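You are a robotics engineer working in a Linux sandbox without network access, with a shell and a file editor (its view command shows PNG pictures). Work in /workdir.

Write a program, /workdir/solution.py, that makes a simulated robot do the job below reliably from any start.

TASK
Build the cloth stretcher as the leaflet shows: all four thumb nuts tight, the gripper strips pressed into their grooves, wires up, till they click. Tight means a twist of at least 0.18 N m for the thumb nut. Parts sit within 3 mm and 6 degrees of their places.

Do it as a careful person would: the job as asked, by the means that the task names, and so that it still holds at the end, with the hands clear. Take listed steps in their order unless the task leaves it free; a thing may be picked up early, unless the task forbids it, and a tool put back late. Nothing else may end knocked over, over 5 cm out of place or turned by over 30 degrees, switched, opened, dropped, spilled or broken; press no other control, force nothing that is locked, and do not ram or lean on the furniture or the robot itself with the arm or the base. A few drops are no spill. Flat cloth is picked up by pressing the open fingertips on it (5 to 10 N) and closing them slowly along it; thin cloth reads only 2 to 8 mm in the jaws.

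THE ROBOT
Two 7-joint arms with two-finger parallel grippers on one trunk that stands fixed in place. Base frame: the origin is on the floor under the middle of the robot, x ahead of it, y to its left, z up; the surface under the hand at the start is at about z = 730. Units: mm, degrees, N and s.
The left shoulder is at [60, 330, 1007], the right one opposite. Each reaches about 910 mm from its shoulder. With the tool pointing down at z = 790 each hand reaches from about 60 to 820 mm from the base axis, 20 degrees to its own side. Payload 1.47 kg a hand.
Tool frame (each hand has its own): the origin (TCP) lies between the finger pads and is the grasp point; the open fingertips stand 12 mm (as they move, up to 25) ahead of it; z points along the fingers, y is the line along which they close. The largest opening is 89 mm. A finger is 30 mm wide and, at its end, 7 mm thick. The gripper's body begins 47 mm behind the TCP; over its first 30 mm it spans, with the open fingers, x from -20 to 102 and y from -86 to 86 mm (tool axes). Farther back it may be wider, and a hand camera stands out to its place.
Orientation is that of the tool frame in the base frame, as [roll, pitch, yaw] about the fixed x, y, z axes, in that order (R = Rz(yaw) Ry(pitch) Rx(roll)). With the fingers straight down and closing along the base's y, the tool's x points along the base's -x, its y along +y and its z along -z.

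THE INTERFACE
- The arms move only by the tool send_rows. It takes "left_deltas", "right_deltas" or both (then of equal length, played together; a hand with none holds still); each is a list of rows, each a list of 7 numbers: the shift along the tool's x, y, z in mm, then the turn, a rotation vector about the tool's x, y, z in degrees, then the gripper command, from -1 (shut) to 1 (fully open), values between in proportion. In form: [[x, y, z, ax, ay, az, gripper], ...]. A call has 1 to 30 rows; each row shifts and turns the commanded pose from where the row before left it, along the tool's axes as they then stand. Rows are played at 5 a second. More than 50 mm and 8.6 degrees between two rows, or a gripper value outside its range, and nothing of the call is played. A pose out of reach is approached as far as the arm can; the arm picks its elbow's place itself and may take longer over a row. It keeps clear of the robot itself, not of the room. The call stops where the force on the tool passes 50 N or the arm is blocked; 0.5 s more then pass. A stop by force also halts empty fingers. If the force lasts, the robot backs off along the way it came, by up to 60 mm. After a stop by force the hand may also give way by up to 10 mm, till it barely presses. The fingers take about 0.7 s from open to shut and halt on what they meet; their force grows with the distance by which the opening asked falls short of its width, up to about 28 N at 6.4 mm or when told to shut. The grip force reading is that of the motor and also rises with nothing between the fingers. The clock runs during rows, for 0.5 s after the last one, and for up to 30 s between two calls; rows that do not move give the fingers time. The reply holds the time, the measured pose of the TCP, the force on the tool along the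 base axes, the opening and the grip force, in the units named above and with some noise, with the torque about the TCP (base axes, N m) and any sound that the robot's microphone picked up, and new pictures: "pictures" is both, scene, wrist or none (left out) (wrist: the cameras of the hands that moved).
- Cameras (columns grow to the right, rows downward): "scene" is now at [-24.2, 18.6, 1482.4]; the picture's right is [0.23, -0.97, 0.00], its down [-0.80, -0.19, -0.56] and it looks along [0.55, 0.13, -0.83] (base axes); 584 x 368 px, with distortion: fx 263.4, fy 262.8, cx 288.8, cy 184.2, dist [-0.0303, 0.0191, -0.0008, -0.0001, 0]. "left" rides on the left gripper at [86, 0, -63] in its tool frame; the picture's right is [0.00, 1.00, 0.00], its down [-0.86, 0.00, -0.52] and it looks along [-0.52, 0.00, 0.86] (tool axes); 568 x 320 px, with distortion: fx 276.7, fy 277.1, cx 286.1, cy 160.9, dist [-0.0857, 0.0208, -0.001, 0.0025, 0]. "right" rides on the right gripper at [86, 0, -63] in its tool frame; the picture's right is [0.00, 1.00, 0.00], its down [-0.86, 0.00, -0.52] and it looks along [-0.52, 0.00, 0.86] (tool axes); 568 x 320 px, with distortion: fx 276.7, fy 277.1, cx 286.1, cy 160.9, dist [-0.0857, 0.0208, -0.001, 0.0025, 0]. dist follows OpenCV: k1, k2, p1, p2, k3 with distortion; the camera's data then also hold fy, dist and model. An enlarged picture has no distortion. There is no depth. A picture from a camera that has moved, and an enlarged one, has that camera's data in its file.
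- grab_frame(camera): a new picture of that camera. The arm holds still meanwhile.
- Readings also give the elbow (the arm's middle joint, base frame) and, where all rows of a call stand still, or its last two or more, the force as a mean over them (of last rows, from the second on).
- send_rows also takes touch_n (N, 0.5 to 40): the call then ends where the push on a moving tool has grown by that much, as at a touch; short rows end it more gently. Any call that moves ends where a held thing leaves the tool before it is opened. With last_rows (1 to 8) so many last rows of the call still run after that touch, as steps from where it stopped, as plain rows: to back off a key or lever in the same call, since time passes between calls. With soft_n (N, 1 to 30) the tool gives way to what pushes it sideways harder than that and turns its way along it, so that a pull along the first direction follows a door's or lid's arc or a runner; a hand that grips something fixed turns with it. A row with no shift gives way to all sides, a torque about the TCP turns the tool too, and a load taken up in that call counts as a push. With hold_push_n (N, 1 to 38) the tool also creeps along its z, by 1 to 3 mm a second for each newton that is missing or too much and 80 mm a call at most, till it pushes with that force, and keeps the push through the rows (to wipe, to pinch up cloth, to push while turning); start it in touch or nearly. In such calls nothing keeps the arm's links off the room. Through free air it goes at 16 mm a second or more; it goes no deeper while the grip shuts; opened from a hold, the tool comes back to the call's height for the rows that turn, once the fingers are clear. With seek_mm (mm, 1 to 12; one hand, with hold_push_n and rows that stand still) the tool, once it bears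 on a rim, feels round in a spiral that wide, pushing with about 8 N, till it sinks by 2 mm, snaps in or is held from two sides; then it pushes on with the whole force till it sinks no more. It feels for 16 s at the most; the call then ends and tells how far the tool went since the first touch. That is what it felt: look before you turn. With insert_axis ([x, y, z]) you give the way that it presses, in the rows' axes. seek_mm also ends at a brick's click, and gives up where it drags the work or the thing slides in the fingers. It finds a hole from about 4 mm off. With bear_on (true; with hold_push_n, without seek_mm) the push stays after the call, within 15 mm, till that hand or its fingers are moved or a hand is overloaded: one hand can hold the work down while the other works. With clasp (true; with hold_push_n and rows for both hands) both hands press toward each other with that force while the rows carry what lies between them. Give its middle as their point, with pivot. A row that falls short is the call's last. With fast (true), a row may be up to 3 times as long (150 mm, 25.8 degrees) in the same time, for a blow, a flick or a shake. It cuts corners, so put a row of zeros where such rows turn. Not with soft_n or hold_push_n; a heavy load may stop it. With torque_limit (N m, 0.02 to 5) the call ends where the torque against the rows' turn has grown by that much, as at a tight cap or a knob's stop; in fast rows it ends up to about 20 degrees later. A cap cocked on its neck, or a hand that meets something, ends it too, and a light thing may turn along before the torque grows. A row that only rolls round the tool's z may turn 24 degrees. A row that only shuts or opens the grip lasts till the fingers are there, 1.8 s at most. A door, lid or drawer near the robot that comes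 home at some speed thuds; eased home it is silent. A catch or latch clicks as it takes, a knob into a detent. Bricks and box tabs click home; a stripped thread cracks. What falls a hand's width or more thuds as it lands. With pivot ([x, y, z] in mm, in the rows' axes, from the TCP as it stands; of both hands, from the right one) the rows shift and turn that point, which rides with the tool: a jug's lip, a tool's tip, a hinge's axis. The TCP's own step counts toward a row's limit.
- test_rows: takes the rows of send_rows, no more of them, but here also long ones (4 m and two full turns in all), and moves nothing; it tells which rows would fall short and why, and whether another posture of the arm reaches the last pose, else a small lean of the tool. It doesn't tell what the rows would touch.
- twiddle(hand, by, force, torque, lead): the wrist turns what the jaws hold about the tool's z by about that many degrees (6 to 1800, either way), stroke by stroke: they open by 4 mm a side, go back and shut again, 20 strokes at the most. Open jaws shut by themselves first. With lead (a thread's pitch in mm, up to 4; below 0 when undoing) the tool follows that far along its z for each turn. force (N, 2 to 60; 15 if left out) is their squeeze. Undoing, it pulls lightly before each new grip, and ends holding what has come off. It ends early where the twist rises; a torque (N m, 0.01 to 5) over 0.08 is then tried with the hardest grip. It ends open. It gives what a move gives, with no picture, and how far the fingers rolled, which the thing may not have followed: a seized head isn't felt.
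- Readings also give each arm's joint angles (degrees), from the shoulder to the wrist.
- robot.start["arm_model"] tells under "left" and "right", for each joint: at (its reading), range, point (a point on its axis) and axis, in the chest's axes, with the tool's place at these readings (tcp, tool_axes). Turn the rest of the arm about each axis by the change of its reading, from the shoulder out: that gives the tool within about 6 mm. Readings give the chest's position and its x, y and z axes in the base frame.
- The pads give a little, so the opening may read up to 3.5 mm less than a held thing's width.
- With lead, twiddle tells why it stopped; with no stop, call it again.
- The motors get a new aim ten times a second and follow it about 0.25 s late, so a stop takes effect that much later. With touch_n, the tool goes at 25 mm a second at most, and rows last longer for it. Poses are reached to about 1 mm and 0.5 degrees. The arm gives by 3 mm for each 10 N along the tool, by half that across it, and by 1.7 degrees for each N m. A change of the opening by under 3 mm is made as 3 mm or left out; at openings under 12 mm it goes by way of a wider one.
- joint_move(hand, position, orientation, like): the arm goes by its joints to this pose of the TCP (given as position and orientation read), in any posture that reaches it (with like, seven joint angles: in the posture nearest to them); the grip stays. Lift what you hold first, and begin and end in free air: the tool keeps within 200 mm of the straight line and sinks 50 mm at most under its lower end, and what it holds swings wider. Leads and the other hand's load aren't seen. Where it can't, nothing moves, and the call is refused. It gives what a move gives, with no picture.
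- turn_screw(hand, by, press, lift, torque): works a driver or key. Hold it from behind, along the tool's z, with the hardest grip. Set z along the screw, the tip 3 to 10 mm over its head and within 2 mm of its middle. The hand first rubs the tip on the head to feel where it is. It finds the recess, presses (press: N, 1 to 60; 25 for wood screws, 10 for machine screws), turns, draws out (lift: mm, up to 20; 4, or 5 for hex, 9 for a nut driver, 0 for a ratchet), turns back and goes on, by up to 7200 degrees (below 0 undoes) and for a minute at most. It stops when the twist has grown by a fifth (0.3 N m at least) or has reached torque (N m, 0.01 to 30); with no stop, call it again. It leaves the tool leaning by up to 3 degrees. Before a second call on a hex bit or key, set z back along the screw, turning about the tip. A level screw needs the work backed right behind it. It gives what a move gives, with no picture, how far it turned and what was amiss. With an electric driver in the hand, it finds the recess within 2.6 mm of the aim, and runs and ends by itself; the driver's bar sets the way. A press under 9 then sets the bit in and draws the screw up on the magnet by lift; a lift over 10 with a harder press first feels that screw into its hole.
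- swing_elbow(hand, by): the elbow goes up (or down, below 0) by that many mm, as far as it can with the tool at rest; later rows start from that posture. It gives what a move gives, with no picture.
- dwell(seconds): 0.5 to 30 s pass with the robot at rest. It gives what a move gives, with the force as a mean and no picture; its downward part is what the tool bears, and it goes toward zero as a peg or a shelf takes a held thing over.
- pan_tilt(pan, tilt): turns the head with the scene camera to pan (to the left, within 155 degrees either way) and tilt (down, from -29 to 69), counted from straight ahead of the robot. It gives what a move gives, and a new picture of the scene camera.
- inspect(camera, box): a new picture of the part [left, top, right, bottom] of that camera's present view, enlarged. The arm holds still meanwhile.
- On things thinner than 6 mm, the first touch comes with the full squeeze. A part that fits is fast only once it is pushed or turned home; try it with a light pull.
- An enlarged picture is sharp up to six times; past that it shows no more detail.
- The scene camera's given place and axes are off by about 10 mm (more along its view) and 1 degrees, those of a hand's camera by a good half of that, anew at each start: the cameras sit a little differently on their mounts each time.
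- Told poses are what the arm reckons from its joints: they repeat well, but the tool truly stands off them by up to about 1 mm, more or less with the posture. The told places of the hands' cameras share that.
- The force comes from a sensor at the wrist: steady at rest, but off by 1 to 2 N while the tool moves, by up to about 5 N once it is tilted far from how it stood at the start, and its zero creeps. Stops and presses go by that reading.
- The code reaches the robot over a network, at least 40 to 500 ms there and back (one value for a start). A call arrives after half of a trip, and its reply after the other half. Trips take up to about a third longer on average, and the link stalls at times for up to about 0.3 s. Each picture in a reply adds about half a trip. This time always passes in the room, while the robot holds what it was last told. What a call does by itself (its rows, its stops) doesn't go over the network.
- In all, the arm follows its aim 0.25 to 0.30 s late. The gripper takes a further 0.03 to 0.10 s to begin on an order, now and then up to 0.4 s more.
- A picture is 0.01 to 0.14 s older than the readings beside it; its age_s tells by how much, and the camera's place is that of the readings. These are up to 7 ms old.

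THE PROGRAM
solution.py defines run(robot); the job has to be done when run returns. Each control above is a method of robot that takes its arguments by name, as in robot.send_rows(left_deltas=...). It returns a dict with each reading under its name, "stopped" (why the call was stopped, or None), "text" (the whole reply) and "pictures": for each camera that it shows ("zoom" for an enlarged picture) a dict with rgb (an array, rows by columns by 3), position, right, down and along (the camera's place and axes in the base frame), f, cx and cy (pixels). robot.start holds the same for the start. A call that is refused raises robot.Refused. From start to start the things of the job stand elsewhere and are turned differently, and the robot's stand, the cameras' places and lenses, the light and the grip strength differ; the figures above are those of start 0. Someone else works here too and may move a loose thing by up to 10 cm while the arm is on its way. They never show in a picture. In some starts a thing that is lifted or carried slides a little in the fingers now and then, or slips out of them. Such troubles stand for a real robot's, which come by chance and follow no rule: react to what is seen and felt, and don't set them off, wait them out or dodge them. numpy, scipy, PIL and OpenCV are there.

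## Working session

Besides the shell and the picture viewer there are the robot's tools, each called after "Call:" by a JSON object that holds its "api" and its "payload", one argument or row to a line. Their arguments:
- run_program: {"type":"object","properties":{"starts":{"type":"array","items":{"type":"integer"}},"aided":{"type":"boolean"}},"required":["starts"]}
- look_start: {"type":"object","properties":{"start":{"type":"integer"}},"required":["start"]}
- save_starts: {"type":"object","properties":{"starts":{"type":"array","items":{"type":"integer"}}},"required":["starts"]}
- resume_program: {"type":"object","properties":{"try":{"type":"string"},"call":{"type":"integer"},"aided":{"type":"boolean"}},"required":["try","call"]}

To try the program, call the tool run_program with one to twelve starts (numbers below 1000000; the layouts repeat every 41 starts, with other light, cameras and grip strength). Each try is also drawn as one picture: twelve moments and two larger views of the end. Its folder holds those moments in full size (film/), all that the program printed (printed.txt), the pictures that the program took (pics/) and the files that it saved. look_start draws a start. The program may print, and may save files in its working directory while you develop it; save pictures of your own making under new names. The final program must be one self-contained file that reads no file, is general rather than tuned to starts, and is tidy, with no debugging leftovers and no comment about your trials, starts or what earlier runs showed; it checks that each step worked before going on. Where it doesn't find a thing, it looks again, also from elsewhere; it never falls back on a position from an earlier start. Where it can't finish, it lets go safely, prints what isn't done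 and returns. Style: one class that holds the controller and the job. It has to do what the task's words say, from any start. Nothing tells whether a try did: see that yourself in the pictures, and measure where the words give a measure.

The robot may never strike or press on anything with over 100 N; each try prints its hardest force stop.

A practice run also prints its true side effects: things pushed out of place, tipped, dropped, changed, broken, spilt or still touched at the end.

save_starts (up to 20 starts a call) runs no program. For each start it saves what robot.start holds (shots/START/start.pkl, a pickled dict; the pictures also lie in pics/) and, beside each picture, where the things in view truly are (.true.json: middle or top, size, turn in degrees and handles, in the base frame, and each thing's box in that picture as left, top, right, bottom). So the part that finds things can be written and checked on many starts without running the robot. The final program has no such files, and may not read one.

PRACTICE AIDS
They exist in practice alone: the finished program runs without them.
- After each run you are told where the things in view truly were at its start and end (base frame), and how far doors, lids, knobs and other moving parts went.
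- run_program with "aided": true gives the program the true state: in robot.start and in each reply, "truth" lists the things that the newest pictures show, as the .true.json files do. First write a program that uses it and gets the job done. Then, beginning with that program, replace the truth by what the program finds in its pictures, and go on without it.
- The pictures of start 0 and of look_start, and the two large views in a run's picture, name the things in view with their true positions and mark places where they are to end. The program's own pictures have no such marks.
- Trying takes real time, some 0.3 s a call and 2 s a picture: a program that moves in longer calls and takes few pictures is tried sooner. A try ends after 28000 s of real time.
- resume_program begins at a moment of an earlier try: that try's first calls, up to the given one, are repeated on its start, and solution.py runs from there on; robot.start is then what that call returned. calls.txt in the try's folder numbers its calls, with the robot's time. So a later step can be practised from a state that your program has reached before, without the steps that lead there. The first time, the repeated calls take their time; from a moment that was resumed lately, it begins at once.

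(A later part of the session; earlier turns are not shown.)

```bash
cd /workdir && cat src/20_see.py src/30_find.py
```

```text
    # ------------------------------------------------------------ taking pictures

    def snap(self, camera, box=None, station=None):
        """A view: a picture with the poses of the hands. Views from one stand share a station."""
        if box is None:
            picture = self.call('grab_frame', camera=camera)['pictures'][camera]
        else:
            picture = self.call('inspect', camera=camera, box=[int(round(edge)) for edge in box])['pictures']['zoom']
        tools = {hand: self.tool(hand) for hand in HANDS}
        stand = told_camera(picture)
        if camera in HANDS:
            self.told_mount.setdefault(camera, inverse(tools[camera]) @ stand)
            stand = tools[camera] = stand @ inverse(self.told_mount[camera])
        else:
            self.scene_pose = stand
        limbs = [pair for hand in HANDS if hand != camera for pair in self.limbs(hand)]
        return Record(picture=picture, camera=camera, stand=stand, tools=tools, limbs=limbs, cache={},
                      widths={hand: self.width(hand) for hand in HANDS}, station=station or Record(pose=np.eye(4), kind='error'))

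    def limbs(self, hand):
        """The forearm and the upper arm, as they may hide things."""
        elbow = self.elbow(hand, None)
        links = limb(apply(self.tool(hand), (0, 0, -WRIST_BACK)), elbow), limb(elbow, self.shoulder[hand])
        return [(where, spans + [[-25], [25]]) for where, spans in links]

    def lens(self, camera):
        """A camera's pose on its hand, as told and then corrected."""
        return self.told_mount[camera] @ self.mount[camera].pose

    def camera_of(self, view, steady=False):
        """The camera's pose; steady leaves out the arm's error, which a held part shares."""
        return view.stand @ (np.eye(4) if steady else view.station.pose) @ self.lens(view.camera)

    def zoom_on(self, camera, points, margin=8., station=None, most=6.):
        """An enlarged view of the place of these points, or None if they are out of sight."""
        lens = self.robot.start['pictures'][camera]
        height, width = lens['rgb'].shape[:2]
        pose = (self.tool(camera) if camera in HANDS else self.scene_pose) @ self.lens(camera)
        local = apply(inverse(pose), np.reshape(points, (-1, 3)))
        pixels = project(lens, local)
        seen = within(lens, pixels, -60)
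        if not within(lens, pixels).any():
            return None
        room = margin * lens['f'] / local[seen, 2].min()
        low, high = np.maximum(pixels[seen].min(0) - room, 0), np.minimum(pixels[seen].max(0) + room, (width, height))
        size = np.array([width, height]) * min(1, max(1 / most, *(high - low) / (width, height)))
        corner = np.clip((low + high - size) / 2, 0, (width, height) - size)
        return self.snap(camera, np.r_[corner, corner + size], station)

    def tiles(self, camera):
        """The camera's whole view as four enlarged pictures."""
        height, width = self.robot.start['pictures'][camera]['rgb'].shape[:2]
        station = Record(pose=np.eye(4), kind='error')
        return [self.snap(camera, np.array([x, y, x + .53, y + .53]) * (width, height, width, height), station)
                for x in (0, .47) for y in (0, .47)]

    def viewpoint(self, hand, target, distance, toward=UP, twist=None, across=None, aims=None, beside=()):
        """The best pose from which the hand's camera sees the target: from about the direction toward, or along one of the aims."""
        mount, now = self.lens(hand), self.polar(hand, self.tool(hand))
        bearing = heading(target - self.shoulder[hand])
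        if aims is None:
            aims = [unit(toward)] + [(turn(z=a) @ turn(y=tilt))[:3, 2] for tilt in (14, 28, 42) for a in range(0, 360, 45)]
            aims = [(aim, angle_between(aim, toward) / 12) for aim in aims]
        options = []
        for (aim, cost), roll in itertools.product(aims, range(-150, 151, 15)):
            axes = swing(-UP, -aim) @ turn(z=bearing + roll - 90) @ FINGERS_DOWN
            pose = frame(axes[:3, :3], target + distance * aim) @ inverse(mount)
            polar = self.polar(hand, pose)
            cost += self.strain(hand, pose) + ((lean / 34) ** 4 if (lean := norm(polar[3:5])) < 52 else np.inf)
            cost += abs(polar[5] - now[5]) / 150 if twist is None else abs(polar[5] - twist) / 20
            if across is not None:
                cost += 3 * (1 - (axes[:3, 0] @ across) ** 2)
            options.append((cost, len(options), pose))
        obstacles, room = self.obstacles(), self.obstacles(extra=beside or self.whole_arm(OTHER[hand], self.rest_pose(OTHER[hand]), 10))
        for cost, _, pose in sorted(options):
            eye = (pose @ mount)[:3, 3]
            if cost < np.inf and self.clearance(hand, pose, room) > 25 and not hidden(
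                    (target + 45 * unit(eye - target))[None], eye, obstacles)[0]:
                return Record(pose=pose, cost=cost, hand=hand)
        return Record(pose=None, cost=np.inf, hand=hand)

    # ------------------------------------------------------------ fitting models to pictures

    def visible(self, view, part, others):
        """The part's edge points and tangents that show in the view, in the robot's frame."""
        pose = self.pose_of(part, view.tools)
        camera = self.camera_of(view, part.carrier == view.camera)
        points, tangents = outline(part.shape, apply(inverse(pose), camera[:3, 3]))
        points, tangents = apply(pose, points), tangents @ pose[:3, :3].T
        keep = within(view.picture, project(view.picture, apply(inverse(camera), points)), 4)
        keep &= abs((unit(points - camera[:3, 3]) * tangents).sum(1)) < .97
        solids = [(self.pose_of(other, view.tools), other.shape.solid if other is part else other.shape.bulk) for other in others]
        solids += [(view.tools[hand], gripper_boxes(view.widths[hand])[:8 if hand == view.camera else 13] + [[-1.5, 0, -1], [1.5, 0, 1.5]])
                   for hand in HANDS]
        if keep.any():
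            keep[keep] = ~hidden(points[keep], camera[:3, 3], placed(*solids, *view.limbs))
        return points[keep], tangents[keep], camera

    def bystanders(self, parts):
        """These parts and the known ones near enough to hide them."""
        return parts + [other for other in self.parts if not any(other is part for part in parts) and other.sure
                        and (other.carrier in HANDS or any(apart(self.pose_of(other), self.pose_of(part))[0] < 300 for part in parts))]

    def fit(self, views, parts, free, reaches=(5, 3, 1.8, 1, .7)):
        """Moves the free frames, given as (frame, six sigmas), till the parts' edges lie on those in the views.

        Returns the share of each part's visible edge points that found an edge, and their number.
        """
        others = self.bystanders(parts)
        slots = {id(thing): 6 * k for k, (thing, _) in enumerate(free)}
        sigma = np.concatenate([np.array(s, float) for _, s in free] + [[]])
        moved = np.concatenate([np.r_[thing.pose[:3, 3], rotation_of(thing.pose)] * (thing.kind == 'error') for thing, _ in free] + [[]])
        for reach in reaches:
            tracks = [self.track(view, part, others, reach, slots) for view in views for part in parts]
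            tracks = [track for track in tracks if track]
            step = np.zeros(len(sigma))
            for narrow in (.7, .45, .3):
                normal, pull = np.diag(sigma ** -2.), -moved / sigma ** 2
                for track in tracks:
                    miss = track.offsets - (track.jacobian @ step[track.columns])[:, None]
                    spread = max(narrow * reach * track.scale, .8)
                    likely = np.minimum(track.strengths, .08) ** .7 * np.exp(-.5 * (miss / spread) ** 2)
                    pick = np.arange(len(miss)), likely.argmax(1)
                    track.miss, track.strength = miss[pick], track.strengths[pick]
                    weight = np.clip(track.strength / .03 - .15, 0, 1) / (1 + (2 * track.miss / spread) ** 2) ** 2
                    weight = weight / (.8 + .3 * track.scale + .3 * spread) ** 2
                    weighted = track.jacobian.T * weight
                    normal[np.ix_(track.columns, track.columns)] += weighted @ track.jacobian
                    pull[track.columns] += weighted @ track.offsets[pick]
                step = np.linalg.solve(normal, pull) if len(sigma) else step
            moved += step
            for thing, _ in free:
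                thing.pose = nudged(thing.pose, step[slots[id(thing)]:][:6])
        results = []
        for part in parts:
            hits = np.concatenate([np.clip(t.strength / .015 - .4, 0, 1) * (abs(t.miss) < .7 + .35 * t.scale)
                                   for t in tracks if t.part is part] + [[]])
            results.append(Record(share=hits.sum() / max(len(hits), 1), count=len(hits), evidence=(hits - .4).sum()))
        return results

    def search(self, views, part, axes, sigma):
        """Tries many steps of a part, of about sigma along and round these axes, and takes the best by edges and colour."""
        basis = np.kron(np.eye(2), axes) * sigma
        others, reach = self.bystanders([part]), 2 * max(sigma[:3]) + 3
        tracks = [track for view in views if (track := self.track(view, part, others, reach, {id(part): 0}))]
        borders = [self.colour_border(track) for track in tracks]
        chance, best = np.random.default_rng(0), np.zeros((1, 6))
        for spread, blur in ((1, 3), (.4, 1.8), (.2, 1.2), (.1, .8)):
            steps = np.repeat(best, 1200 // len(best), 0)
            steps = np.r_[best, steps + spread * chance.standard_normal(steps.shape)]
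            score = -(steps ** 2).sum(1) * (1 + .005 * sum(len(track.strengths) for track in tracks))
            for track, border in zip(tracks, borders):
                width = max(blur * track.scale / track.pitch, 1)
                edges = cv2.GaussianBlur(ramp(track.strengths, .005, .07) ** .7, (0, 1), width, borderType=cv2.BORDER_CONSTANT)
                profile = (np.tanh(2.5 * width * edges) + 1.5 * border).astype(np.float32)
                across = np.float32(track.jacobian @ basis / track.pitch) @ np.float32(steps.T) + (profile.shape[1] - 1) / 2
                down = np.repeat(np.arange(len(profile), dtype=np.float32)[:, None], len(steps), 1)
                score += cv2.remap(profile, across, down, cv2.INTER_LINEAR).sum(0)
            best = steps[np.argsort(-score)[:30]]
        part.pose = nudged(part.pose, basis @ best[0])
        return score.max() / max(1, sum(len(track.strengths) for track in tracks))

    def colour_border(self, track):
        """How well the part's colour ends at each offset from the points of its silhouette."""
        view, part, count = track.view, track.part, track.strengths.shape[1]
        mask = silhouette(view.picture, track.camera, placed((self.pose_of(part, view.tools), part.shape.solid)))
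        before, after = (np.float32(sample(mask, (track.pixels + s * 3 * track.scale * track.normals)[:, None])) for s in (-1, 1))
        line = track.pixels[:, None] + track.pitch * (np.arange(count) - (count - 1) / 2)[:, None] * track.normals[:, None]
        half = int(5 * track.scale / track.pitch) + 1
        colour = sample(self.colours(view)[part.shape.colour], line)
        return (before - after) * cv2.filter2D(colour, -1, np.r_[np.ones(half), 0, -np.ones(half)][None] / half, borderType=cv2.BORDER_REPLICATE)

    def track(self, view, part, others, reach, slots):
        """The picture's edges near a part's edge points, and how those points move with the free frames."""
        points, tangents, camera = self.visible(view, part, others)
        if len(points) < 3:
            return None
        local = apply(inverse(camera), points)
        pixels = project(view.picture, local)
        slopes = np.stack([project(view.picture, local + .1 * axis) - pixels for axis in camera[:3, :3]], 2) * 10
        normals = unit((slopes @ tangents[..., None])[..., 0])[:, ::-1] * (1, -1)
        gradient = (normals[:, None] @ slopes)[:, 0]
        scale = view.picture['f'] / np.median(local[:, 2])
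        offsets, strengths, pitch = edges_near(view, pixels, normals, max(3., 1.3 * reach * scale))
        pose, own = self.pose_of(part, view.tools), part.carrier == view.camera
        chain = [(part, pose, 1), (self.mount[view.camera], camera, -1)]
        if not own:
            chain.append((view.station, view.stand @ view.station.pose, -1))
        if part.carrier == 'base':
            chain.append((self.base, self.base.pose, 1))
        columns, blocks = [], [np.zeros((len(points), 0))]
        for thing, where, sign in chain:
            if id(thing) in slots:
                axes = where[:3, :3] @ thing.pose[:3, :3].T
                columns += range(slots[id(thing)], slots[id(thing)] + 6)
                blocks += [sign * gradient @ axes, sign * np.radians(np.cross(points - where[:3, 3], gradient) @ axes)]
        return Record(part=part, view=view, camera=camera, pixels=pixels, normals=normals, offsets=offsets, strengths=strengths,
                      scale=scale, pitch=pitch, columns=np.array(columns, int), jacobian=np.concatenate(blocks, axis=1))

    @staticmethod
    def stations(views, sigma=(.4, .4, .4, .05, .05, .05), but_last=True):
        """The arm's small errors at each stand, as free frames; the last stand is the reference."""
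        found = list({id(view.station): view.station for view in views}.values())
        return [(station, sigma) for station in (found[:-1] if but_last else found)]

    @staticmethod
    def new_part(kind, pose):
        return Record(kind=kind, shape=SHAPES[kind], pose=pose, carrier=None, sure=False, fast=False, place=None, score=1.)

    # ------------------------------------------------------------ finding things

    def colours(self, view):
        """How much each pixel looks like each colour of the kit, from 0 to 1."""
        if 'colours' not in view.cache:
            log = np.log(cv2.GaussianBlur(view.picture['rgb'].astype(np.float32), (0, 0), .9) + 3)
            if view.camera not in self.white:
                neutral = log[(np.ptp(log, axis=2) < .3) & (log[..., 1] >= np.percentile(log[..., 1], 60))]
                self.white[view.camera] = np.median(neutral - neutral[:, 1:2], axis=0)
            red, light, blue = cv2.split(log - self.white[view.camera])
            red, blue, warm = red - light, blue - light, red - blue
            mat = warm < -.4
            light = light - (np.median(light[mat]) + .72 if mat.mean() > .05 else np.percentile(light, 80))
            hue = red / np.maximum(warm, .05)
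            view.cache['colours'] = {
                'pale': ramp(warm, .2, .28) * ramp(hue, .2, .27) * ramp(hue, .56, .49),
                'brown': ramp(red, .12, .2) * ramp(hue, .48, .55) * ramp(light, -.1, -.3),
                'black': ramp(light, -.3, -.9) * ramp(warm, -.3, -.2) * ramp(warm, .3, .2),
                'grey': ramp(warm, -.2, -.05) * ramp(warm, .4, .3) * (.2 + ramp(warm, -.05, .25) + 1.3 * ramp(light, .1, -.9)),
< truncated lines 229-348 >
            masked += [(f.pose, f.boxes) for f in self.fixtures if f.boxes is LEAFLET]
            spots = self.sightings(views, kind, middle, span, missing + (10 if kind in ('strip', 'cheek') else 4), masked)
            spots = [spot for spot in spots if self.noted(self.mirages, kind, spot.pose) < 2
                     and (inverse(self.mat.pose) @ spot.pose)[0, 3] > TABLE_FRONT]
            if kind == 'cheek':
                spots += [Record(pose=self.mat.pose @ shift(0, y), match=1) for y in STANDS]
            found = self.candidates(views, kind, spots, (0, 90, 25, -25) if kind == 'strip' else (0,))
            for part in sorted(found, key=lambda part: -part.score - (part.match if kind == 'nut' else 0)):
                if missing and part.score > least and gap(placed((part.pose, part.shape.solid)), placed(*masked)) > -5:
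                    self.parts.append(part)
                    masked.append((part.pose, part.shape.solid))
                    missing -= 1

    @staticmethod
    def noted(notes, kind, pose):
        """How many of the notes (kind, point) are about this kind of part at this spot."""
        return sum(other == kind and norm(pose[:2, 3] - point[:2]) < 15 for other, point in notes)

    def find_clutter(self, views):
        """Small things of a strong colour that do not belong to the kit, as something to keep clear of."""
        cells = np.dstack(np.meshgrid(np.arange(-200, 380, 3.), np.arange(-760, 620, 3.))) + self.mat.pose[:2, 3]
        masked = [(self.pose_of(part), part.shape.bulk + [[-6], [6]]) for part in self.parts if part.carrier not in HANDS]
        vivid = self.overhead(views, 'vivid', cells, 20, masked + [(f.pose, f.boxes) for f in self.fixtures])
        _, _, stats, middles = cv2.connectedComponentsWithStats((vivid > .5).astype(np.uint8))
        return [Record(pose=shift(*cells[int(row), int(column)], self.table), boxes=boxes((-22, 22, -22, 22, 0, 46)))
                for (_, _, width, height, area), (column, row) in zip(stats, middles) if area > 35 and 6 < min(width, height) <= max(width, height) < 24]

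    def find_seated(self, views):
        """Counts in the parts of the present step that show in their places without being known there."""
        for kind in [kind for kind in PLACES if self.open_places(kind)][:1]:
            for place in self.open_places(kind):
                part = self.new_part(kind, place @ shift(z=4 if kind == 'nut' else 0))
                part.carrier, part.place = 'base', place
                near = self.showing(views, self.pose_of(part)[:3, 3], part.shape.size[0] / 2)
                result = self.fit(near, [part], [(part, (.5, .5, 2 if kind == 'nut' else .5, .2, .2, .2))], (2.5, 1.6, 1))[0]
                self.note('seated?', kind, result, self.tint(near, part))
                if result.share > .7 and self.tint(near, part) > .5 and self.noted(self.mirages, kind, self.pose_of(part)) < 2:
                    part.sure = True
                    self.parts.append(part)

    def take_stock(self, wide, views):
        """Finds the mat, the leaflet, clutter and all loose parts in pictures from the head."""
        self.parts = [part for part in self.parts if part is self.base or part.carrier]
        self.fixtures = [Record(pose=self.mat.pose, boxes=np.r_[self.mat.shape.solid, CHEEK_STANDS])]
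        self.fixtures += filter(None, [self.find_leaflet(wide)])
        self.find_seated(views)
        self.find_parts(views, ('cheek', 'side rail', 'brace', 'cross rail', 'strip', 'nut'), self.mat.pose[:2, 3] + (80, -50), (300, 630))
        self.fixtures += self.find_clutter(views)

    def speckle(self, views, part, roll):
        """How speckled one long face of a strip looks, or None if no view shows that face."""
        pose = part.pose @ shift(*part.shape.middle) @ turn(x=roll)
        face = np.dstack(np.meshgrid(np.arange(-62, 62, .3), np.arange(-4.5, 4.5, .3), 8 if roll % 180 else 6.5))
        values = []
        for view in views:
            camera = self.camera_of(view)
            if unit(camera[:3, 3] - pose[:3, 3]) @ pose[:3, 2] > .35:
                pixels = project(view.picture, apply(inverse(camera) @ pose, face))
                light = np.log(sample(view.picture['rgb'][..., 1].astype(np.float32), pixels) + 10)
                shown = within(view.picture, pixels).all(0)
                if shown.sum() > 100:
                    speckle = (cv2.blur(light, (3, 3)) - cv2.blur(light, (11, 3)))[:, shown]
                    values.append(float(np.median([piece.std(1) for piece in np.array_split(speckle, 8, axis=1)])))
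        return max(values, default=None)

    def level(self, part):
        """Lays a nearly level part flat if it cannot be leaning on the mat's edge; tells whether it did."""
        middle, axis = apply(part.pose, part.shape.middle), abs(part.pose[2, :3]).argmax()
        up = part.pose[:3, axis] * np.sign(part.pose[2, axis])
        clear = gap(placed((part.pose, part.shape.bulk)), placed((self.mat.pose, self.mat.shape.solid))) > 1
        if angle_between(up, UP) > 14 or not (clear or self.ground(middle) > self.table) or (part.kind == 'nut' and axis != 2):
            return False
        pose = shift(*middle) @ swing(up, UP) @ shift(*-middle) @ part.pose
        drop = lowest(pose, part.shape.bulk) - self.ground(middle)
        if abs(drop) < 5:
            part.pose = shift(z=-drop) @ pose
        return abs(drop) < 5

    def identify(self, views, kind, spot):
        """The part at or about a spot, in the rest pose that fits the views best."""
        if kind == 'nut':
            spot = frame(self.mat.pose[:3, :3], spot[:3, 3])
            poses = [(0, 0), (0, 180), *itertools.product(range(0, 360, 90), (28, 55)), *itertools.product(range(0, 360, 30), [90])]
            further = [(shift(x, y) @ spot, roll) for x in (-12, 0, 12) for y in (-12, 0, 12) for roll in (0, 180)]
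        else:
            poses = [(0, roll) for roll in ((0, 25, -25, 90) if kind == 'strip' else (0, 25, -25, 90, -90, 180))]
            further = [(spot @ shift(x, y) @ turn(z=yaw), 0) for x in (-55, -28, 0, 28, 55) for y in (-9, 0, 9) for yaw in (-13, -6, 0, 6, 13)]
        part = max((self.try_pose(views, kind, spot @ turn(z=yaw), roll) for yaw, roll in poses), key=lambda part: part.rank)
        if part.fit.share < (.72 if kind == 'nut' else .8):
            lead = max((self.try_pose(views, kind, *guess) for guess in further), key=lambda part: part.rank)
            spot = shift(*apply(lead.pose, lead.shape.middle)) @ turn(z=heading(lead.pose[:3, 0]))
            tries = [self.try_pose(views, kind, spot @ turn(z=yaw), roll) for yaw, roll in poses]
            tries += [self.try_pose(views, kind, spot @ shift(0, y), roll, True) for y in np.arange(-6, 7, 1.5) for roll in (0, 90)]
            part = max(part, lead, *tries, key=lambda part: part.rank)
        sigma = (2, 2, .7, .05, .05, 2) if self.level(part) else (2, 2, 2, 4, 4, 2)
        part.fit = self.fit(views, [part], [(part, sigma), *self.stations(views)], (1.5, 1, .7, .7))[0]
        return part

    def try_pose(self, views, kind, spot, roll, flat=False):
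        """A part fitted from this spot and roll, with its rank among such tries. A strip's wires tell its upper side."""
        part = self.candidates(views, kind, [Record(pose=spot, match=1)], [roll], flat)[0]
        sunk = -gap(placed((part.pose, part.shape.solid)), self.obstacles(self.loose()))
        part.rank = (part.fit.share + part.likeness / 2) * ramp(part.tint, .2, .5) - ramp(sunk, 2.5, 12)
        if kind == 'strip':
            upper, left, lower, right = (self.speckle(views, part, face) for face in (0, 90, 180, 270))
            if (lower or 0) > WIRY or (upper is not None and upper < WIRY):
                part.pose = part.pose @ shift(z=part.shape.size[2]) @ turn(x=180)
            part.rank -= .3 * (max(left or 0, right or 0) > WIRY) + .1 * (part.pose[2, 2] < -.5)
        return part

    def calibrate(self):
        """Finds the base, then corrects the mounts of all three cameras on it."""
        for pan in (0, 35, -35):
            self.call('pan_tilt', pan=pan, tilt=52)
            wide = self.snap('scene')
            spots = self.sightings([wide], 'base', (550, 0), (450, 750), 1)
            if spots and spots[0].match > .6:
                break
        else:
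            raise Trouble('the base is not in sight')
        base = self.base = self.new_part('base', shift(z=2) @ spots[0].pose)
        base.sure, self.parts = True, [base]
        close, options = [self.zoom_on('scene', corners(base), 30)], []
        for yaw in wrap(heading(base.pose[:3, 0]) + np.array([0, 90]), 180):
            base.pose = shift(*base.pose[:3, 3]) @ turn(z=yaw)
            options.append((self.lock_on(close, Record(pose=np.eye(4))), yaw))
        base.pose = shift(*base.pose[:3, 3]) @ turn(z=max(options)[1])
        views = []
        for hand in HANDS:
            self.colours(self.snap(hand))
            for twist, tilt in ((-130, 31), (-45, 0), (45, 31), (130, 0)):
                middle = base.pose[:3, 3]
                toward = (turn(z=heading(middle - self.shoulder[hand]) + twist * SIDE[hand]) @ turn(y=tilt))[:3, 2]
                self.travel(hand, self.viewpoint(hand, middle, 380, toward, twist * SIDE[hand]).pose)
                views.append(self.zoom_on(hand, corners(base), 40))
                self.lock_on(views[-1:], views[-1].station)
            self.park(hand)
        free = [(base, (30, 30, 3, .2, .2, 5)), *[(self.mount[hand], (6, 6, 9, .6, .6, .6)) for hand in HANDS]]
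        if self.fit(views, [base], free + self.stations(views, but_last=False), (2, 1.5, 1, .7, .7))[0].share < .75:
            raise Trouble('the cameras do not agree on the base')
        base.pose = shift(*base.pose[:3, 3]) @ turn(z=heading(base.pose[:3, 0]))
        self.table = base.pose[2, 3] - 8
        views, error = self.scene_views(), (self.mount['scene'], (10, 10, 15, 1, 1, 1))
        self.lock_on(views, self.mount['scene'])
        self.fit(views, [base], [error], (2, 1.3))
        self.find_mat(views)
        self.fit(views, [base, self.mat], [error, (self.mat, (5, 5, .2, .02, .02, 1))], (3, 2.5, 2, 1.5, 1))
        self.take_stock(self.snap('scene'), views)

    def find_mat(self, views):
        cells = np.dstack(np.meshgrid(np.arange(-300, 300, 3.), np.arange(-600, 600, 3.))) + self.base.pose[:2, 3]
        blue = cv2.morphologyEx(np.uint8(self.overhead(views, 'blue', cells, 8) > .5), cv2.MORPH_OPEN, np.ones((5, 5)))
        if blue.sum() < 3000:
            raise Trouble('the mat is not in sight')
        middle, size, angle = cv2.minAreaRect(np.float32(cells[blue > 0]))
        self.mat = self.new_part('mat', shift(*middle, self.table) @ turn(z=wrap(angle + 90 * (size[0] > size[1]), 180)))
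        self.search(views, self.mat, np.eye(3), (4, 4, .1, .01, .01, .4))

    def survey(self):
        """Looks over the whole table anew, with the arms out of the way."""
        for hand in HANDS:
            self.park(hand)
        views = self.scene_views()
        self.locate_base(views, [(self.base, (3, 3, .3, .02, .02, 1))])
        self.take_stock(self.snap('scene'), views)

    def built(self):
        return [part for part in self.parts if part is self.base or part.carrier == 'base']

    def locate_base(self, views, frames, without=None):
        """Fits the base with all that is on it; if it has been moved, looks for it further afield."""
        base, before, options = self.base, self.base.pose, []
        for sigma in (0, 4, 8):
            base.pose = before
            for spot in self.sightings(views, 'base', before[:2, 3], (260, 260), 1) if sigma == 8 else ():
                yaw = wrap(heading(spot.pose[:3, 0]) - heading(before[:3, 0]), 90)
                base.pose = shift(*(spot.pose - before)[:2, 3]) @ before @ turn(z=yaw)
            if sigma:
                self.search(views, base, np.eye(3), (sigma, sigma, .3, .02, .02, sigma / 3))
            results = self.fit(views, [part for part in self.built() if part is not without], frames, (4, 2.5, 1.5, 1))
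            overall = sum(result.share * result.count for result in results) / max(1, sum(result.count for result in results))
            options.append((max(overall, results[0].share - .1), sigma, base.pose))
            if options[-1][0] > .7:
                return
        share, _, base.pose = max(options)
        if share < .5:
            base.pose = before
            raise Trouble('the base does not show where it was')

    def sweep(self, kind):
        """Looks for a missing part with the hand cameras, all over the table."""
        for y, x in itertools.product((-320, -30, 300, -560, 520), (-110, 170)):
            middle = apply(self.mat.pose, (x, y, 0))
            stand = min((self.viewpoint(hand, middle, 400, across=self.mat.pose[:3, 1]) for hand in HANDS), key=lambda stand: stand.cost)
            if stand.cost < np.inf:
                self.park(OTHER[stand.hand])
                self.travel(stand.hand, stand.pose)
                self.find_parts(self.tiles(stand.hand), [kind], middle[:2], (230, 300))
                if self.loose(kind):
                    return

    def loose(self, kind=None):
        return [part for part in self.parts if part is not self.base and not part.carrier and kind in (None, part.kind)]

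    def examine(self, rough, again=True):
        """Looks closely at a loose part from above and aslant, again if it turns up elsewhere; returns it as it truly lies."""
        kind, middle, along = rough.kind, apply(rough.pose, rough.shape.middle), rough.pose[:3, 0]
        distance, across = (200, None) if kind == 'nut' else (280, along)
        above = min((self.viewpoint(hand, middle, distance, across=across) for hand in HANDS), key=lambda stand: stand.cost)
        hand, views = above.hand, []
        self.park(OTHER[hand])
        sides = (0, 90, 180, 270) if kind == 'nut' else (90, 270)
        for slant in (False, True):
            stand = above if not slant else min(
                (self.viewpoint(hand, middle, distance, UP + .8 * apply(turn(z=side), along), across=across) for side in sides),
                key=lambda stand: stand.cost)
            self.travel(hand, stand.pose)
            views.append(self.zoom_on(hand, corners(rough), 20 if (again and rough.score > .8) or kind == 'nut' else 60))
        self.parts = [part for part in self.parts if part is not rough]
        part = self.identify(views, kind, shift(*middle) @ turn(z=heading(along)))
        if part.fit.share < .55 or part.tint < .35 or part.fit.count < 40:
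            self.mirages.append((kind, middle))
            raise Trouble(f'no {kind} lies where one was seen')
        part.sure = True
        self.parts.append(part)
        return self.examine(part, False) if again and norm(apply(part.pose, part.shape.middle) - middle) > 15 else part
```

```bash
cd /workdir && sed -n 1,145p src/30_find.py
```

```text
    # ------------------------------------------------------------ finding things

    def colours(self, view):
        """How much each pixel looks like each colour of the kit, from 0 to 1."""
        if 'colours' not in view.cache:
            log = np.log(cv2.GaussianBlur(view.picture['rgb'].astype(np.float32), (0, 0), .9) + 3)
            if view.camera not in self.white:
                neutral = log[(np.ptp(log, axis=2) < .3) & (log[..., 1] >= np.percentile(log[..., 1], 60))]
                self.white[view.camera] = np.median(neutral - neutral[:, 1:2], axis=0)
            red, light, blue = cv2.split(log - self.white[view.camera])
            red, blue, warm = red - light, blue - light, red - blue
            mat = warm < -.4
            light = light - (np.median(light[mat]) + .72 if mat.mean() > .05 else np.percentile(light, 80))
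            hue = red / np.maximum(warm, .05)
            view.cache['colours'] = {
                'pale': ramp(warm, .2, .28) * ramp(hue, .2, .27) * ramp(hue, .56, .49),
                'brown': ramp(red, .12, .2) * ramp(hue, .48, .55) * ramp(light, -.1, -.3),
                'black': ramp(light, -.3, -.9) * ramp(warm, -.3, -.2) * ramp(warm, .3, .2),
                'grey': ramp(warm, -.2, -.05) * ramp(warm, .4, .3) * (.2 + ramp(warm, -.05, .25) + 1.3 * ramp(light, .1, -.9)),
                'blue': ramp(warm, -.2, -.35), 'wood': ramp(warm, .1, .4), 'vivid': ramp(red, .6, .8)}
        return view.cache['colours']

    def overhead(self, views, colour, cells, height, masked=()):
        """A map of one colour at a height above the table, each cell from the view that has it most centrally."""
        points = np.dstack([cells, np.full(cells.shape[:2], self.table + height)])
        result, nearest = np.zeros(cells.shape[:2], np.float32), np.full(cells.shape[:2], 1.)
        for view in views:
            camera = self.camera_of(view)
            pixels = project(view.picture, apply(inverse(camera), points))
            off_centre = abs(2 * pixels / view.picture['rgb'].shape[1::-1] - 1).max(2)
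            hands = [(view.tools[hand], gripper_boxes(view.widths[hand]) + [[-5], [5]]) for hand in HANDS]
            free = 1 - silhouette(view.picture, camera, placed(*hands, *masked))
            result = np.where(off_centre < nearest, sample(self.colours(view)[colour] * free, pixels), result)
            nearest = np.minimum(nearest, off_centre)
        return result

    def sightings(self, views, kind, middle, span, count, masked=()):
        """Likely poses of a kind of part within span (x, y) of middle, by colour and size, the best first."""
        shape = SHAPES[kind]
        pitch = 4 if kind == 'base' else 2
        x, y = (np.arange(c - s, c + s, pitch) for c, s in zip(middle, span))
        cells = np.dstack(np.meshgrid(x, y))
        low, high = (self.overhead(views, shape.colour, cells, 5 + share * shape.size[2], masked) for share in (.25, .9))
        match, headings = bar_matches((np.minimum(low, high) * 2 + low + high) / 4, shape.size[0] - 4, shape.size[1] - 3, pitch)
        found = []
        while len(found) < count and match.max() > .2:
            cell = np.unravel_index(match.argmax(), match.shape)
            pose = shift(*cells[cell], self.table + 6) @ turn(z=headings[cell])
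            found.append(Record(pose=pose, match=match[cell]))
            offset = abs((cells - cells[cell]) @ pose[:2, :2])
            match[(offset < (.6 * shape.size[0], 9 if kind == 'cheek' else .6 * shape.size[1] + 4)).all(2)] = 0
        return found

    def ground(self, point):
        """The height of the base, the mat or the table under a point."""
        return self.table + max((height for thing, height in ((self.mat, 8), (self.base, 26))
                                 if (abs(apply(inverse(thing.pose), point)[:2]) < thing.shape.size[:2] / 2).all()), default=0)

    def rested(self, kind, spot, roll):
        """A part that lies at a spot, rolled about its length."""
        part = self.new_part(kind, spot @ turn(x=roll) @ shift(*-SHAPES[kind].middle))
        part.pose[2, 3] += self.ground(spot[:3, 3]) - lowest(part.pose, part.shape.bulk)
        return part

    def tint(self, views, part):
        """How far the part's place in the views has the part's colour."""
        values = []
        for view in views:
            mask = silhouette(view.picture, self.camera_of(view), placed((self.pose_of(part, view.tools), part.shape.solid)))
            values.append(self.colours(view)[part.shape.colour][mask > 0])
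        values = np.concatenate(values)
        return float(values.clip(0, 1).mean()) if len(values) else 0.

    def showing(self, views, point, room):
        """The views that may show something within room of the point."""
        local = [apply(inverse(self.camera_of(view)), point) for view in views]
        return [view for view, p in zip(views, local)
                if within(view.picture, project(view.picture, p), -room * view.picture['f'] / max(p[2], 1))]

    def candidates(self, views, kind, spots, rolls, flat=False):
        """Parts fitted at each spot in each roll, with scores from 0 to 1."""
        found = []
        for spot, roll in itertools.product(spots, rolls):
            part = self.rested(kind, spot.pose, roll)
            near = self.showing(views, spot.pose[:3, 3], part.shape.size[0] / 2)
            sigma = (4, 4, 3, 14, 14, 1) if kind == 'nut' else (11 if kind == 'strip' else 6, 4, 2.5, 5, 2, 2)
            part.likeness = self.search(near, part, spot.pose[:3, :3], (4, .6, .5, .1, .1, 1) if flat else sigma)
            part.fit = self.fit(near, [part], [(part, (1, 1, .7, .1, .1, 1) if flat else (3, 3, 2, 6, 6, 3))],
                                (1.2, 1) if flat else (2.5, 1.8, 1.2, 1))[0]
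            part.tint, part.match = self.tint(near, part), spot.match
            part.score = min(part.fit.share * (1.25 if kind == 'nut' else 1), 1) * ramp(part.tint, .2, .65) * ramp(part.fit.count, 10, 30)
            found.append(part)
        return found

    def find_leaflet(self, view):
        """Finds the leaflet behind the mat by the pattern of its drawings, as something to keep clear of."""
        wood = cv2.GaussianBlur(self.colours(view)['wood'], (0, 0), 2.5)
        x, y = np.meshgrid(np.arange(120, 380, 3.), np.arange(-200, 200, 3.))
        feet = apply(self.mat.pose, np.c_[x.ravel(), y.ravel(), 0 * x.ravel()])
        options = []
        for angle in range(-30, 31, 2):
            axes = (self.mat.pose @ turn(z=angle))[:3, :3]
            drawn, blank = (sample(wood, project(view.picture, apply(inverse(self.camera_of(view)), feet[:, None] + spots @ axes.T)))
                            for spots in (DRAWN, BLANK))
            match = drawn.mean(1) - blank.mean(1)
            options.append((match.max(), angle, frame(axes, feet[match.argmax()])))
        match, _, pose = max(options)
        return Record(pose=pose, boxes=LEAFLET) if match > .15 else None

    def lock_on(self, views, error):
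        """Finds the base in views from one stand and sets an error frame of theirs so that it shows in its known place."""
        base, known, stand = self.base, self.base.pose, views[0].stand
        spots = self.sightings(views, 'base', known[:2, 3], (230, 230), 1)
        if not spots:
            raise Trouble('the base is not in sight')
        start = shift(*(spots[0].pose - known)[:2, 3]) @ known
        sight, options = start[:3, 3] - self.camera_of(views[0])[:3, 3], []
        for depth in (-.025, 0, .025):
            base.pose = shift(*depth * sight) @ start
            self.search(views, base, swing(UP, sight)[:3, :3], (3, 3, 6, .7, .7, 1))
            result = self.fit(views, [base], [(base, (5, 5, 8, 1, 1, 1))], (3, 2, 1.3, 1))[0]
            options.append((result.evidence, depth, base.pose))
        base.pose = known
        error.pose = inverse(stand) @ known @ inverse(max(options)[2]) @ stand @ error.pose
        return max(options)[0]

    def scene_views(self):
        """The table in enlarged pictures from the head."""
        middle = self.base.pose[:3, 3]
        return [view for x, y in itertools.product((-110, 200), (-520, -200, 120, 440))
                if (view := self.zoom_on('scene', middle + [(x + a, y + b, 0) for a in (-160, 160) for b in (-165, 165)]))]

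    def find_parts(self, views, kinds, middle, span, least=.45):
        """Adds the loose parts that the views show, as many of each kind as are missing."""
        for kind in kinds:
            missing = len(PLACES[kind]) - sum(part.kind == kind for part in self.parts)
            if not missing:
                continue
            masked = [(self.pose_of(part), part.shape.solid) for part in self.parts if part.carrier not in HANDS]
            masked += [(f.pose, f.boxes) for f in self.fixtures if f.boxes is LEAFLET]
            spots = self.sightings(views, kind, middle, span, missing + (10 if kind in ('strip', 'cheek') else 4), masked)
            spots = [spot for spot in spots if self.noted(self.mirages, kind, spot.pose) < 2
                     and (inverse(self.mat.pose) @ spot.pose)[0, 3] > TABLE_FRONT]
            if kind == 'cheek':
                spots += [Record(pose=self.mat.pose @ shift(0, y), match=1) for y in STANDS]
```

```bash
cd /workdir && cat src/40_pick.py
```

```text
    # ------------------------------------------------------------ planning grasps

    @staticmethod
    def grasps(kind, pose):
        """Ways to take a part from its upper side, each with the tool's pose in the part's frame, the cheapest first."""
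        shape, hold = SHAPES[kind], HOLDS[kind]
        middle = pose @ shift(*shape.middle)
        if kind == 'nut':
            flat = abs(pose[2, 2]) > .99
            yaws = range(0, 360, 15) if flat else heading(pose[:3, 2]) + np.array([0, 180])
            sides, width = [shift(*middle[:3, 3]) @ turn(z=yaw) for yaw in yaws], shape.size[1]
            half = 7 * abs(pose[2, 2]) + 13 * norm(pose[:2, 2]) * (.6 if abs(pose[2, 2]) > .3 else 1)
        else:
            roll = max((0, 90, 180, 270), key=lambda roll: (middle @ turn(x=roll))[2, 2])
            sides = [middle @ turn(x=roll) @ turn(z=yaw) for yaw in (0, 180)]
            width, half = shape.size[[2, 1] if roll % 180 else [1, 2]] / (1, 2)
        options = []
        ends = (-.42 * shape.size[0], .42 * shape.size[0]) if shape.size[0] > 200 else ()
        steepest = 60 if kind == 'nut' else 48
        for spot, (rank, height), lean in itertools.product(hold.spots + ends, enumerate(hold.heights), range(-steepest, steepest + 1, 12)):
            tip = min(height, max(2 * half - 6, 3)) - half + 16 * abs(np.sin(np.radians(lean)))
            ahead = 11 * np.clip(lean / 24, -1, 1) * (kind == 'nut')
            local = shift(spot - ahead, 0, tip) @ turn(y=lean) @ FINGERS_DOWN @ shift(z=-fingertip(width))
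            for side in sides:
                tool = inverse(pose) @ side @ local
                if side is sides[0] and gap(placed((tool, gripper_boxes(width + 8)[-5:])), placed((np.eye(4), shape.bulk))) < 3:
                    break
                options.append(Record(tool=tool, width=width, firm=spot not in ends,
                                      cost=(spot / 45) ** 2 + .4 * rank + abs(lean) / 24 + (lean / 30) ** 2))
        return sorted(options, key=lambda grasp: grasp.cost)

    def effort(self, hand, pose, width, obstacles, rise=0., twist_limit=150):
        """What it costs to work at this pose with the jaws this wide; infinite if out of reach or in the way of things."""
        strain = max(self.strain(hand, shift(z=up) @ pose, twist_limit) for up in {0, rise})
        if strain == np.inf:
            return strain
        spans = gripper_boxes(width)
        spans[:, 0, 2] -= 40
        other = gap(placed((pose, spans)), self.parked[OTHER[hand]], 50)
        tips, body = gap(placed((pose, spans[:2])), obstacles, 5), gap(placed((pose, spans[2:])), obstacles, 15)
        return strain + (15 - body) / 10 + (50 - other) / 30 if tips > .9 and body > 3 and other > 0 else np.inf

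    def pick_effort(self, hand, pose, grasp, obstacles):
        """The cost of taking a part that lies in this pose, and the opening to come with."""
        for room, extra in ((14, 0), (7, .7)):
            cost = self.effort(hand, pose @ grasp.tool, grasp.width + room, obstacles)
            if cost < np.inf:
                return cost + extra, grasp.width + room
        return np.inf, None

    def open_places(self, kind):
        taken = [part.place for part in self.parts if part.kind == kind and part.carrier == 'base']
        return [place for place in PLACES[kind] if all(apart(place, other)[0] > 1 for other in taken)]

    def best_place(self, hand, kind, grasp, obstacles):
        """The easiest of the open places for a part in this grasp: its cost and the part's pose on the base."""
        options = [(np.inf, None)]
        if grasp.firm and -grasp.tool[2, 2] > (.98 if kind == 'nut' else .6) and abs(grasp.tool[2, 1]) < .1:
            for place in self.open_places(kind):
                yaws = [-self.polar(hand, self.base.pose @ place @ grasp.tool)[5]] if kind == 'nut' else (0, 180)
                for yaw in yaws:
                    tool = self.base.pose @ place @ shift(z=1.5) @ turn(z=yaw) @ grasp.tool
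                    cost = self.effort(hand, tool, grasp.width + 8, obstacles, HOLDS[kind].depth + 12)
                    options.append((cost, place @ turn(z=yaw)))
        return min(options, key=lambda option: option[0])

    def direct_plan(self, part, pose):
        """The best hand and grasp to take a part from this pose straight to a place, or None."""
        obstacles, best = self.obstacles([part]), None
        for grasp, hand in itertools.product(self.grasps(part.kind, pose), HANDS):
            if best and grasp.cost >= best.cost:
                break
            if self.strain(hand, pose @ grasp.tool) < np.inf:
                cost = grasp.cost + self.best_place(hand, part.kind, grasp, obstacles)[0]
                if cost < (best.cost if best else np.inf):
                    effort, opening = self.pick_effort(hand, pose, grasp, obstacles)
                    if cost + effort < (best.cost if best else np.inf):
                        best = Record(hand=hand, grasp=grasp, opening=opening, cost=cost + effort)
        return best

    def pick_plans(self, part, pose, extra=()):
        """All ways to take a part up from this pose, roughly the best first."""
        obstacles = self.obstacles([part], extra)
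        for grasp, hand in itertools.product(self.grasps(part.kind, pose), HANDS):
            effort, opening = self.pick_effort(hand, pose, grasp, obstacles)
            if effort < np.inf:
                yield Record(hand=hand, grasp=grasp, opening=opening, cost=grasp.cost + effort)

    def free_spots(self, part):
        """Level poses on the mat with room around the part, those between the hands first."""
        obstacles, spots = self.obstacles([part], self.building_site(part.kind)), []
        room = part.shape.bulk + [[-16], [16]]
        room[:, :, 2] = 1.5, 60
        here = inverse(self.mat.pose) @ self.pose_of(part)
        nearby = [shift(*here[:2, 3]) @ turn(z=heading(here[:3, 0])) @ shift(0, y) for y in (14, -14, 11, -11, 20, -20)]
        grid = [shift(x, y) @ turn(z=yaw) for x in range(-150, 151, 25) for y in range(-425, 426, 25)
                for yaw in ((0,) if part.kind == 'nut' else (0, 45, 90, 135))]
        grid.sort(key=lambda spot: max(norm((apply(self.mat.pose, spot[:3, 3]) - self.shoulder[hand])[:2]) for hand in HANDS))
        for spot in (nearby if part.kind == 'brace' else []) + grid:
            pose = self.mat.pose @ shift(z=8) @ spot
            overhang = abs(apply(spot, [(s * .3 * part.shape.size[0], 0, 0) for s in (-1, 1)]))[:, :2] - (160, 435)
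            if overhang.max() <= 0 and gap(placed((pose, room)), obstacles, 1) > 0:
                spots.append(pose)
        return spots

    @staticmethod
    def rests(kind, grasp):
        """Costs and poses over a spot in which a part in this grasp can be let go. A tilted nut falls flat by itself."""
        axis = unit(grasp.tool[:3, 1] * (1, 1, 0)) if kind == 'nut' else np.array([1., 0, 0])
        hand = gripper_boxes(grasp.width + 10)
        for angle in (0, 30, -30, 90, -90, 180) if kind == 'nut' else (0, 90, -90, 180):
            rest = turn(*angle * axis) @ shift(*-SHAPES[kind].middle)
            tool, underside = rest @ grasp.tool, lowest(rest, SHAPES[kind].bulk)
            drop = max(0, underside - lowest(tool, hand[:2]) + 1.5)
            if tool[2, 2] < -.45 and abs(tool[2, 1]) < .5 and drop < 6 and lowest(tool, hand[2:]) > underside - drop + 3:
                yield (angle / 20) ** 2 + drop / 2 + 6 * (1 + tool[2, 2]), shift(z=drop - underside) @ rest

    def way_down(self, part, plans, good=lambda pose: True):
        """One of the plans and a pose on a free spot to lay the part down in, if possible the right way up and such that good(pose)."""
        options = sorted(((plan.cost + cost, plan, rest) for plan in plans for cost, rest in self.rests(part.kind, plan.grasp)),
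                         key=lambda option: option[0])
        options = [option for option in options if option[0] < options[0][0] + 6]
        options = [option for hand in HANDS for option in [option for option in options if option[1].hand == hand][:5]]
        options.sort(key=lambda option: option[0])
        obstacles, spots = self.obstacles([part]), self.free_spots(part)
        for limit in (1.5, 4):
            for spot, (_, plan, rest) in itertools.product(spots[:160], options):
                poses = [spot @ turn(z=yaw) @ rest for yaw in range(0, 360, 45 if part.kind == 'nut' else 180)]
                efforts = [self.effort(plan.hand, pose @ plan.grasp.tool, plan.grasp.width + 10, obstacles, 25) for pose in poses]
                pose = poses[np.argmin(efforts)]
                if min(efforts) < limit and (rest[2, 2] < .8 or good(spot)):
                    return plan, pose
        return None, None

    # ------------------------------------------------------------ taking up and putting down

    def take(self, part, plan):
        """Takes a part up: the grip, a short lift and a look at how it sits."""
        hand = plan.hand
        self.park(OTHER[hand])
        self.seize(part, plan)
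        self.back_off(hand, shift(z=30) @ self.aim[hand], (8, 3))
        self.feel(hand, self.snap(hand))

    def seize(self, part, plan):
        """Grips a part after a last look and a guarded approach."""
        hand, grasp = plan.hand, plan.grasp
        self.grip[hand] = 2 * plan.opening / OPEN - 1
        self.travel(hand, self.pose_of(part) @ grasp.tool @ shift(z=-55))
        view, before = self.snap(hand), part.pose
        result = self.fit([view], [part], [(part, (1.2, 1.2, .6, .5, .5, .7))], (3, 2, 1.2, .8))[0]
        if result.share < .45 or self.tint([view], part) < .3:
            part.pose = before
            raise Trouble(f'the {part.kind} is no longer where it was')
        goal = self.pose_of(part) @ grasp.tool
        self.close_on(hand, goal, grasp.width, part.kind)
        part.pose = inverse(grasp.tool)
        part.pose[[0, 2], 3] -= (inverse(goal) @ self.tool(hand))[[0, 2], 3]
        part.carrier, part.grasp, self.held[hand] = hand, grasp, part

    def reach_in(self, hand, goal, kind):
        """Moves the open fingers in around something, ready to stop at a touch."""
        self.line(hand, goal @ shift(z=-24))
        if self.line(hand, goal, (5, 3), touch_n=7)['stopped'] and apart(self.tool(hand), goal)[0] > 2:
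            self.line(hand, goal @ shift(z=-55))
            self.give_up(hand, goal, f'the fingers met something beside the {kind}')

    def close_on(self, hand, goal, width, kind):
        opening = self.width(hand)
        self.reach_in(hand, goal, kind)
        self.set_jaws(hand, 0)
        if not -4.5 < self.width(hand) - width < 4:
            self.set_jaws(hand, max(opening, self.width(hand) + 8))
            self.line(hand, goal @ shift(z=-55))
            self.give_up(hand, goal, f'the fingers did not close well on the {kind}')

    def back_off(self, hand, pose, pace=(12, 4)):
        """A straight move to a pose, or as near to it as the arm reaches."""
        self.line(hand, self.from_polar(hand, self.within_reach(hand, self.polar(hand, pose))), pace)

    def feel(self, hand, view):
        """Checks how the held part sits between the pads, and follows it if it has slid."""
        part = self.held[hand]
        share = self.fit([view], [part], [(part, (.6, .3, .6, .3, .3, .3))], (2, 1.4, 1, .7))[0].share
        for sigma in (1.5, 5):
            if share < .65:
                before = part.pose
                self.search([view], part, np.eye(3), (sigma, .2, .7 * sigma, .2, sigma, .2))
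                better = self.fit([view], [part], [(part, (1, .3, 1, .3, 1, .3))], (1.5, 1, .7))[0].share
                share, part.pose = (better, part.pose) if better > share + .15 else (share, before)
        part.grasp = Record(tool=inverse(part.pose), width=part.grasp.width, firm=part.grasp.firm, cost=0.)

    def let_go(self, hand, carrier=None, room=10):
        """Opens the jaws a little and backs away along the fingers."""
        part, tool = self.held[hand], self.tool(hand)
        part.pose = (inverse(self.base.pose) if carrier else np.eye(4)) @ tool @ part.pose
        part.carrier, self.held[hand] = carrier, None
        self.set_jaws(hand, part.grasp.width + room)
        self.back_off(hand, self.aim[hand] @ shift(z=-48))

    def put_down(self, hand, pose):
        """Sets the held part down in this pose."""
        part = self.held[hand]
        self.travel(hand, shift(z=20) @ pose @ inverse(part.pose))
        self.feel(hand, self.snap(hand))
        goal = pose @ inverse(part.pose)
        self.line(hand, shift(z=10) @ goal)
        self.line(hand, shift(z=-1.5) @ goal, (3, 3), touch_n=3)
        self.let_go(hand)
        part.sure = False

    def set_aside(self, hand, good=lambda pose: True):
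        """Lays the held part down on a free spot."""
        part = self.held[hand]
        plans = [Record(hand=hand, grasp=part.grasp, cost=0.)]
        pose = self.way_down(part, plans, good)[1]
        pose = self.way_down(part, plans)[1] if pose is None else pose
        if pose is None:
            raise Trouble(f'there is no room to lay the {part.kind} down')
        self.put_down(hand, pose)

    def move_aside(self, part, good):
        """Lays a part down anew, the right way up or nearer to that, and such that good(pose); tells whether there was a way."""
        if part.kind != 'nut' and part.pose[2, 2] < .7 and self.roll_over(part, good):
            return True
        plan, pose = self.way_down(part, list(self.pick_plans(part, part.pose)), good)
        if plan:
            self.take(part, plan)
            self.put_down(plan.hand, pose)
        return plan is not None

    def handovers(self, part, plan):
        """Ways to pass a bar to the other hand a quarter turn nearer to upright: cost, the bar's pose and the other's grasp."""
        giver, taker, obstacles = plan.hand, OTHER[plan.hand], self.obstacles([part])
        faces = [turn(x=roll) for roll in (0, 90, -90, 180)]
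        first = min(faces, key=lambda face: face[:3, 2] @ plan.grasp.tool[:3, 2])
        second = next(face for face in faces if abs(face[:3, 2] @ first[:3, 2]) < .5)
        fingers = placed((plan.grasp.tool, gripper_boxes(plan.grasp.width + 14)))
        grasps = [grasp for grasp in self.grasps(part.kind, inverse(second)) if grasp.firm
                  and gap(placed((grasp.tool, gripper_boxes(grasp.width + 14))), fingers) > 10][:4]
        sides = [np.array([0, s * SIDE[giver], 1]) / np.sqrt(2) for s in (1, -1)]
        normals = [first[:3, 2], second[:3, 2]]
        slant = frame(np.c_[(*sides, np.cross(*sides))] @ np.c_[(*normals, np.cross(*normals))].T, 0)
        for grasp, x, y, z, yaw in itertools.product(grasps, (400, 480), (-120, 0, 120), (80, 190), (-20, 0, 20)):
            pose = shift(x, y, self.table + z) @ turn(z=yaw) @ slant
            tools = (giver, pose @ plan.grasp.tool), (taker, pose @ grasp.tool)
            cost = grasp.cost + z / 100 + sum(self.strain(hand, tool) + (self.polar(hand, tool)[5] / 120) ** 2 for hand, tool in tools)
            if cost < np.inf and gap(placed((pose, part.shape.bulk), *[(tool, gripper_boxes(50)) for _, tool in tools]), obstacles) > 25:
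                yield cost, pose, grasp

    def roll_over(self, part, good):
        """Turns a bar that lies on its side or back by passing it from hand to hand; tells whether there was a way."""
        plans = sorted(self.pick_plans(part, part.pose), key=lambda plan: plan.cost)[:16]
        options = [(plan.cost + cost, plan, pose, grasp) for plan in plans for cost, pose, grasp in self.handovers(part, plan)]
        if not options:
            return False
        _, plan, pose, grasp = min(options, key=lambda option: option[0])
        giver, taker = plan.hand, OTHER[plan.hand]
        self.take(part, plan)
        self.travel(giver, pose @ inverse(part.pose))
        self.feel(giver, self.snap(giver))
        self.seize(part, Record(hand=taker, grasp=grasp, opening=grasp.width + 14))
        self.held[giver] = None
        self.set_jaws(giver, plan.grasp.width + 14)
        self.back_off(giver, self.aim[giver] @ shift(z=-70))
        self.park(giver)
        self.feel(taker, self.snap(taker))
        self.set_aside(taker, good)
        return True
```

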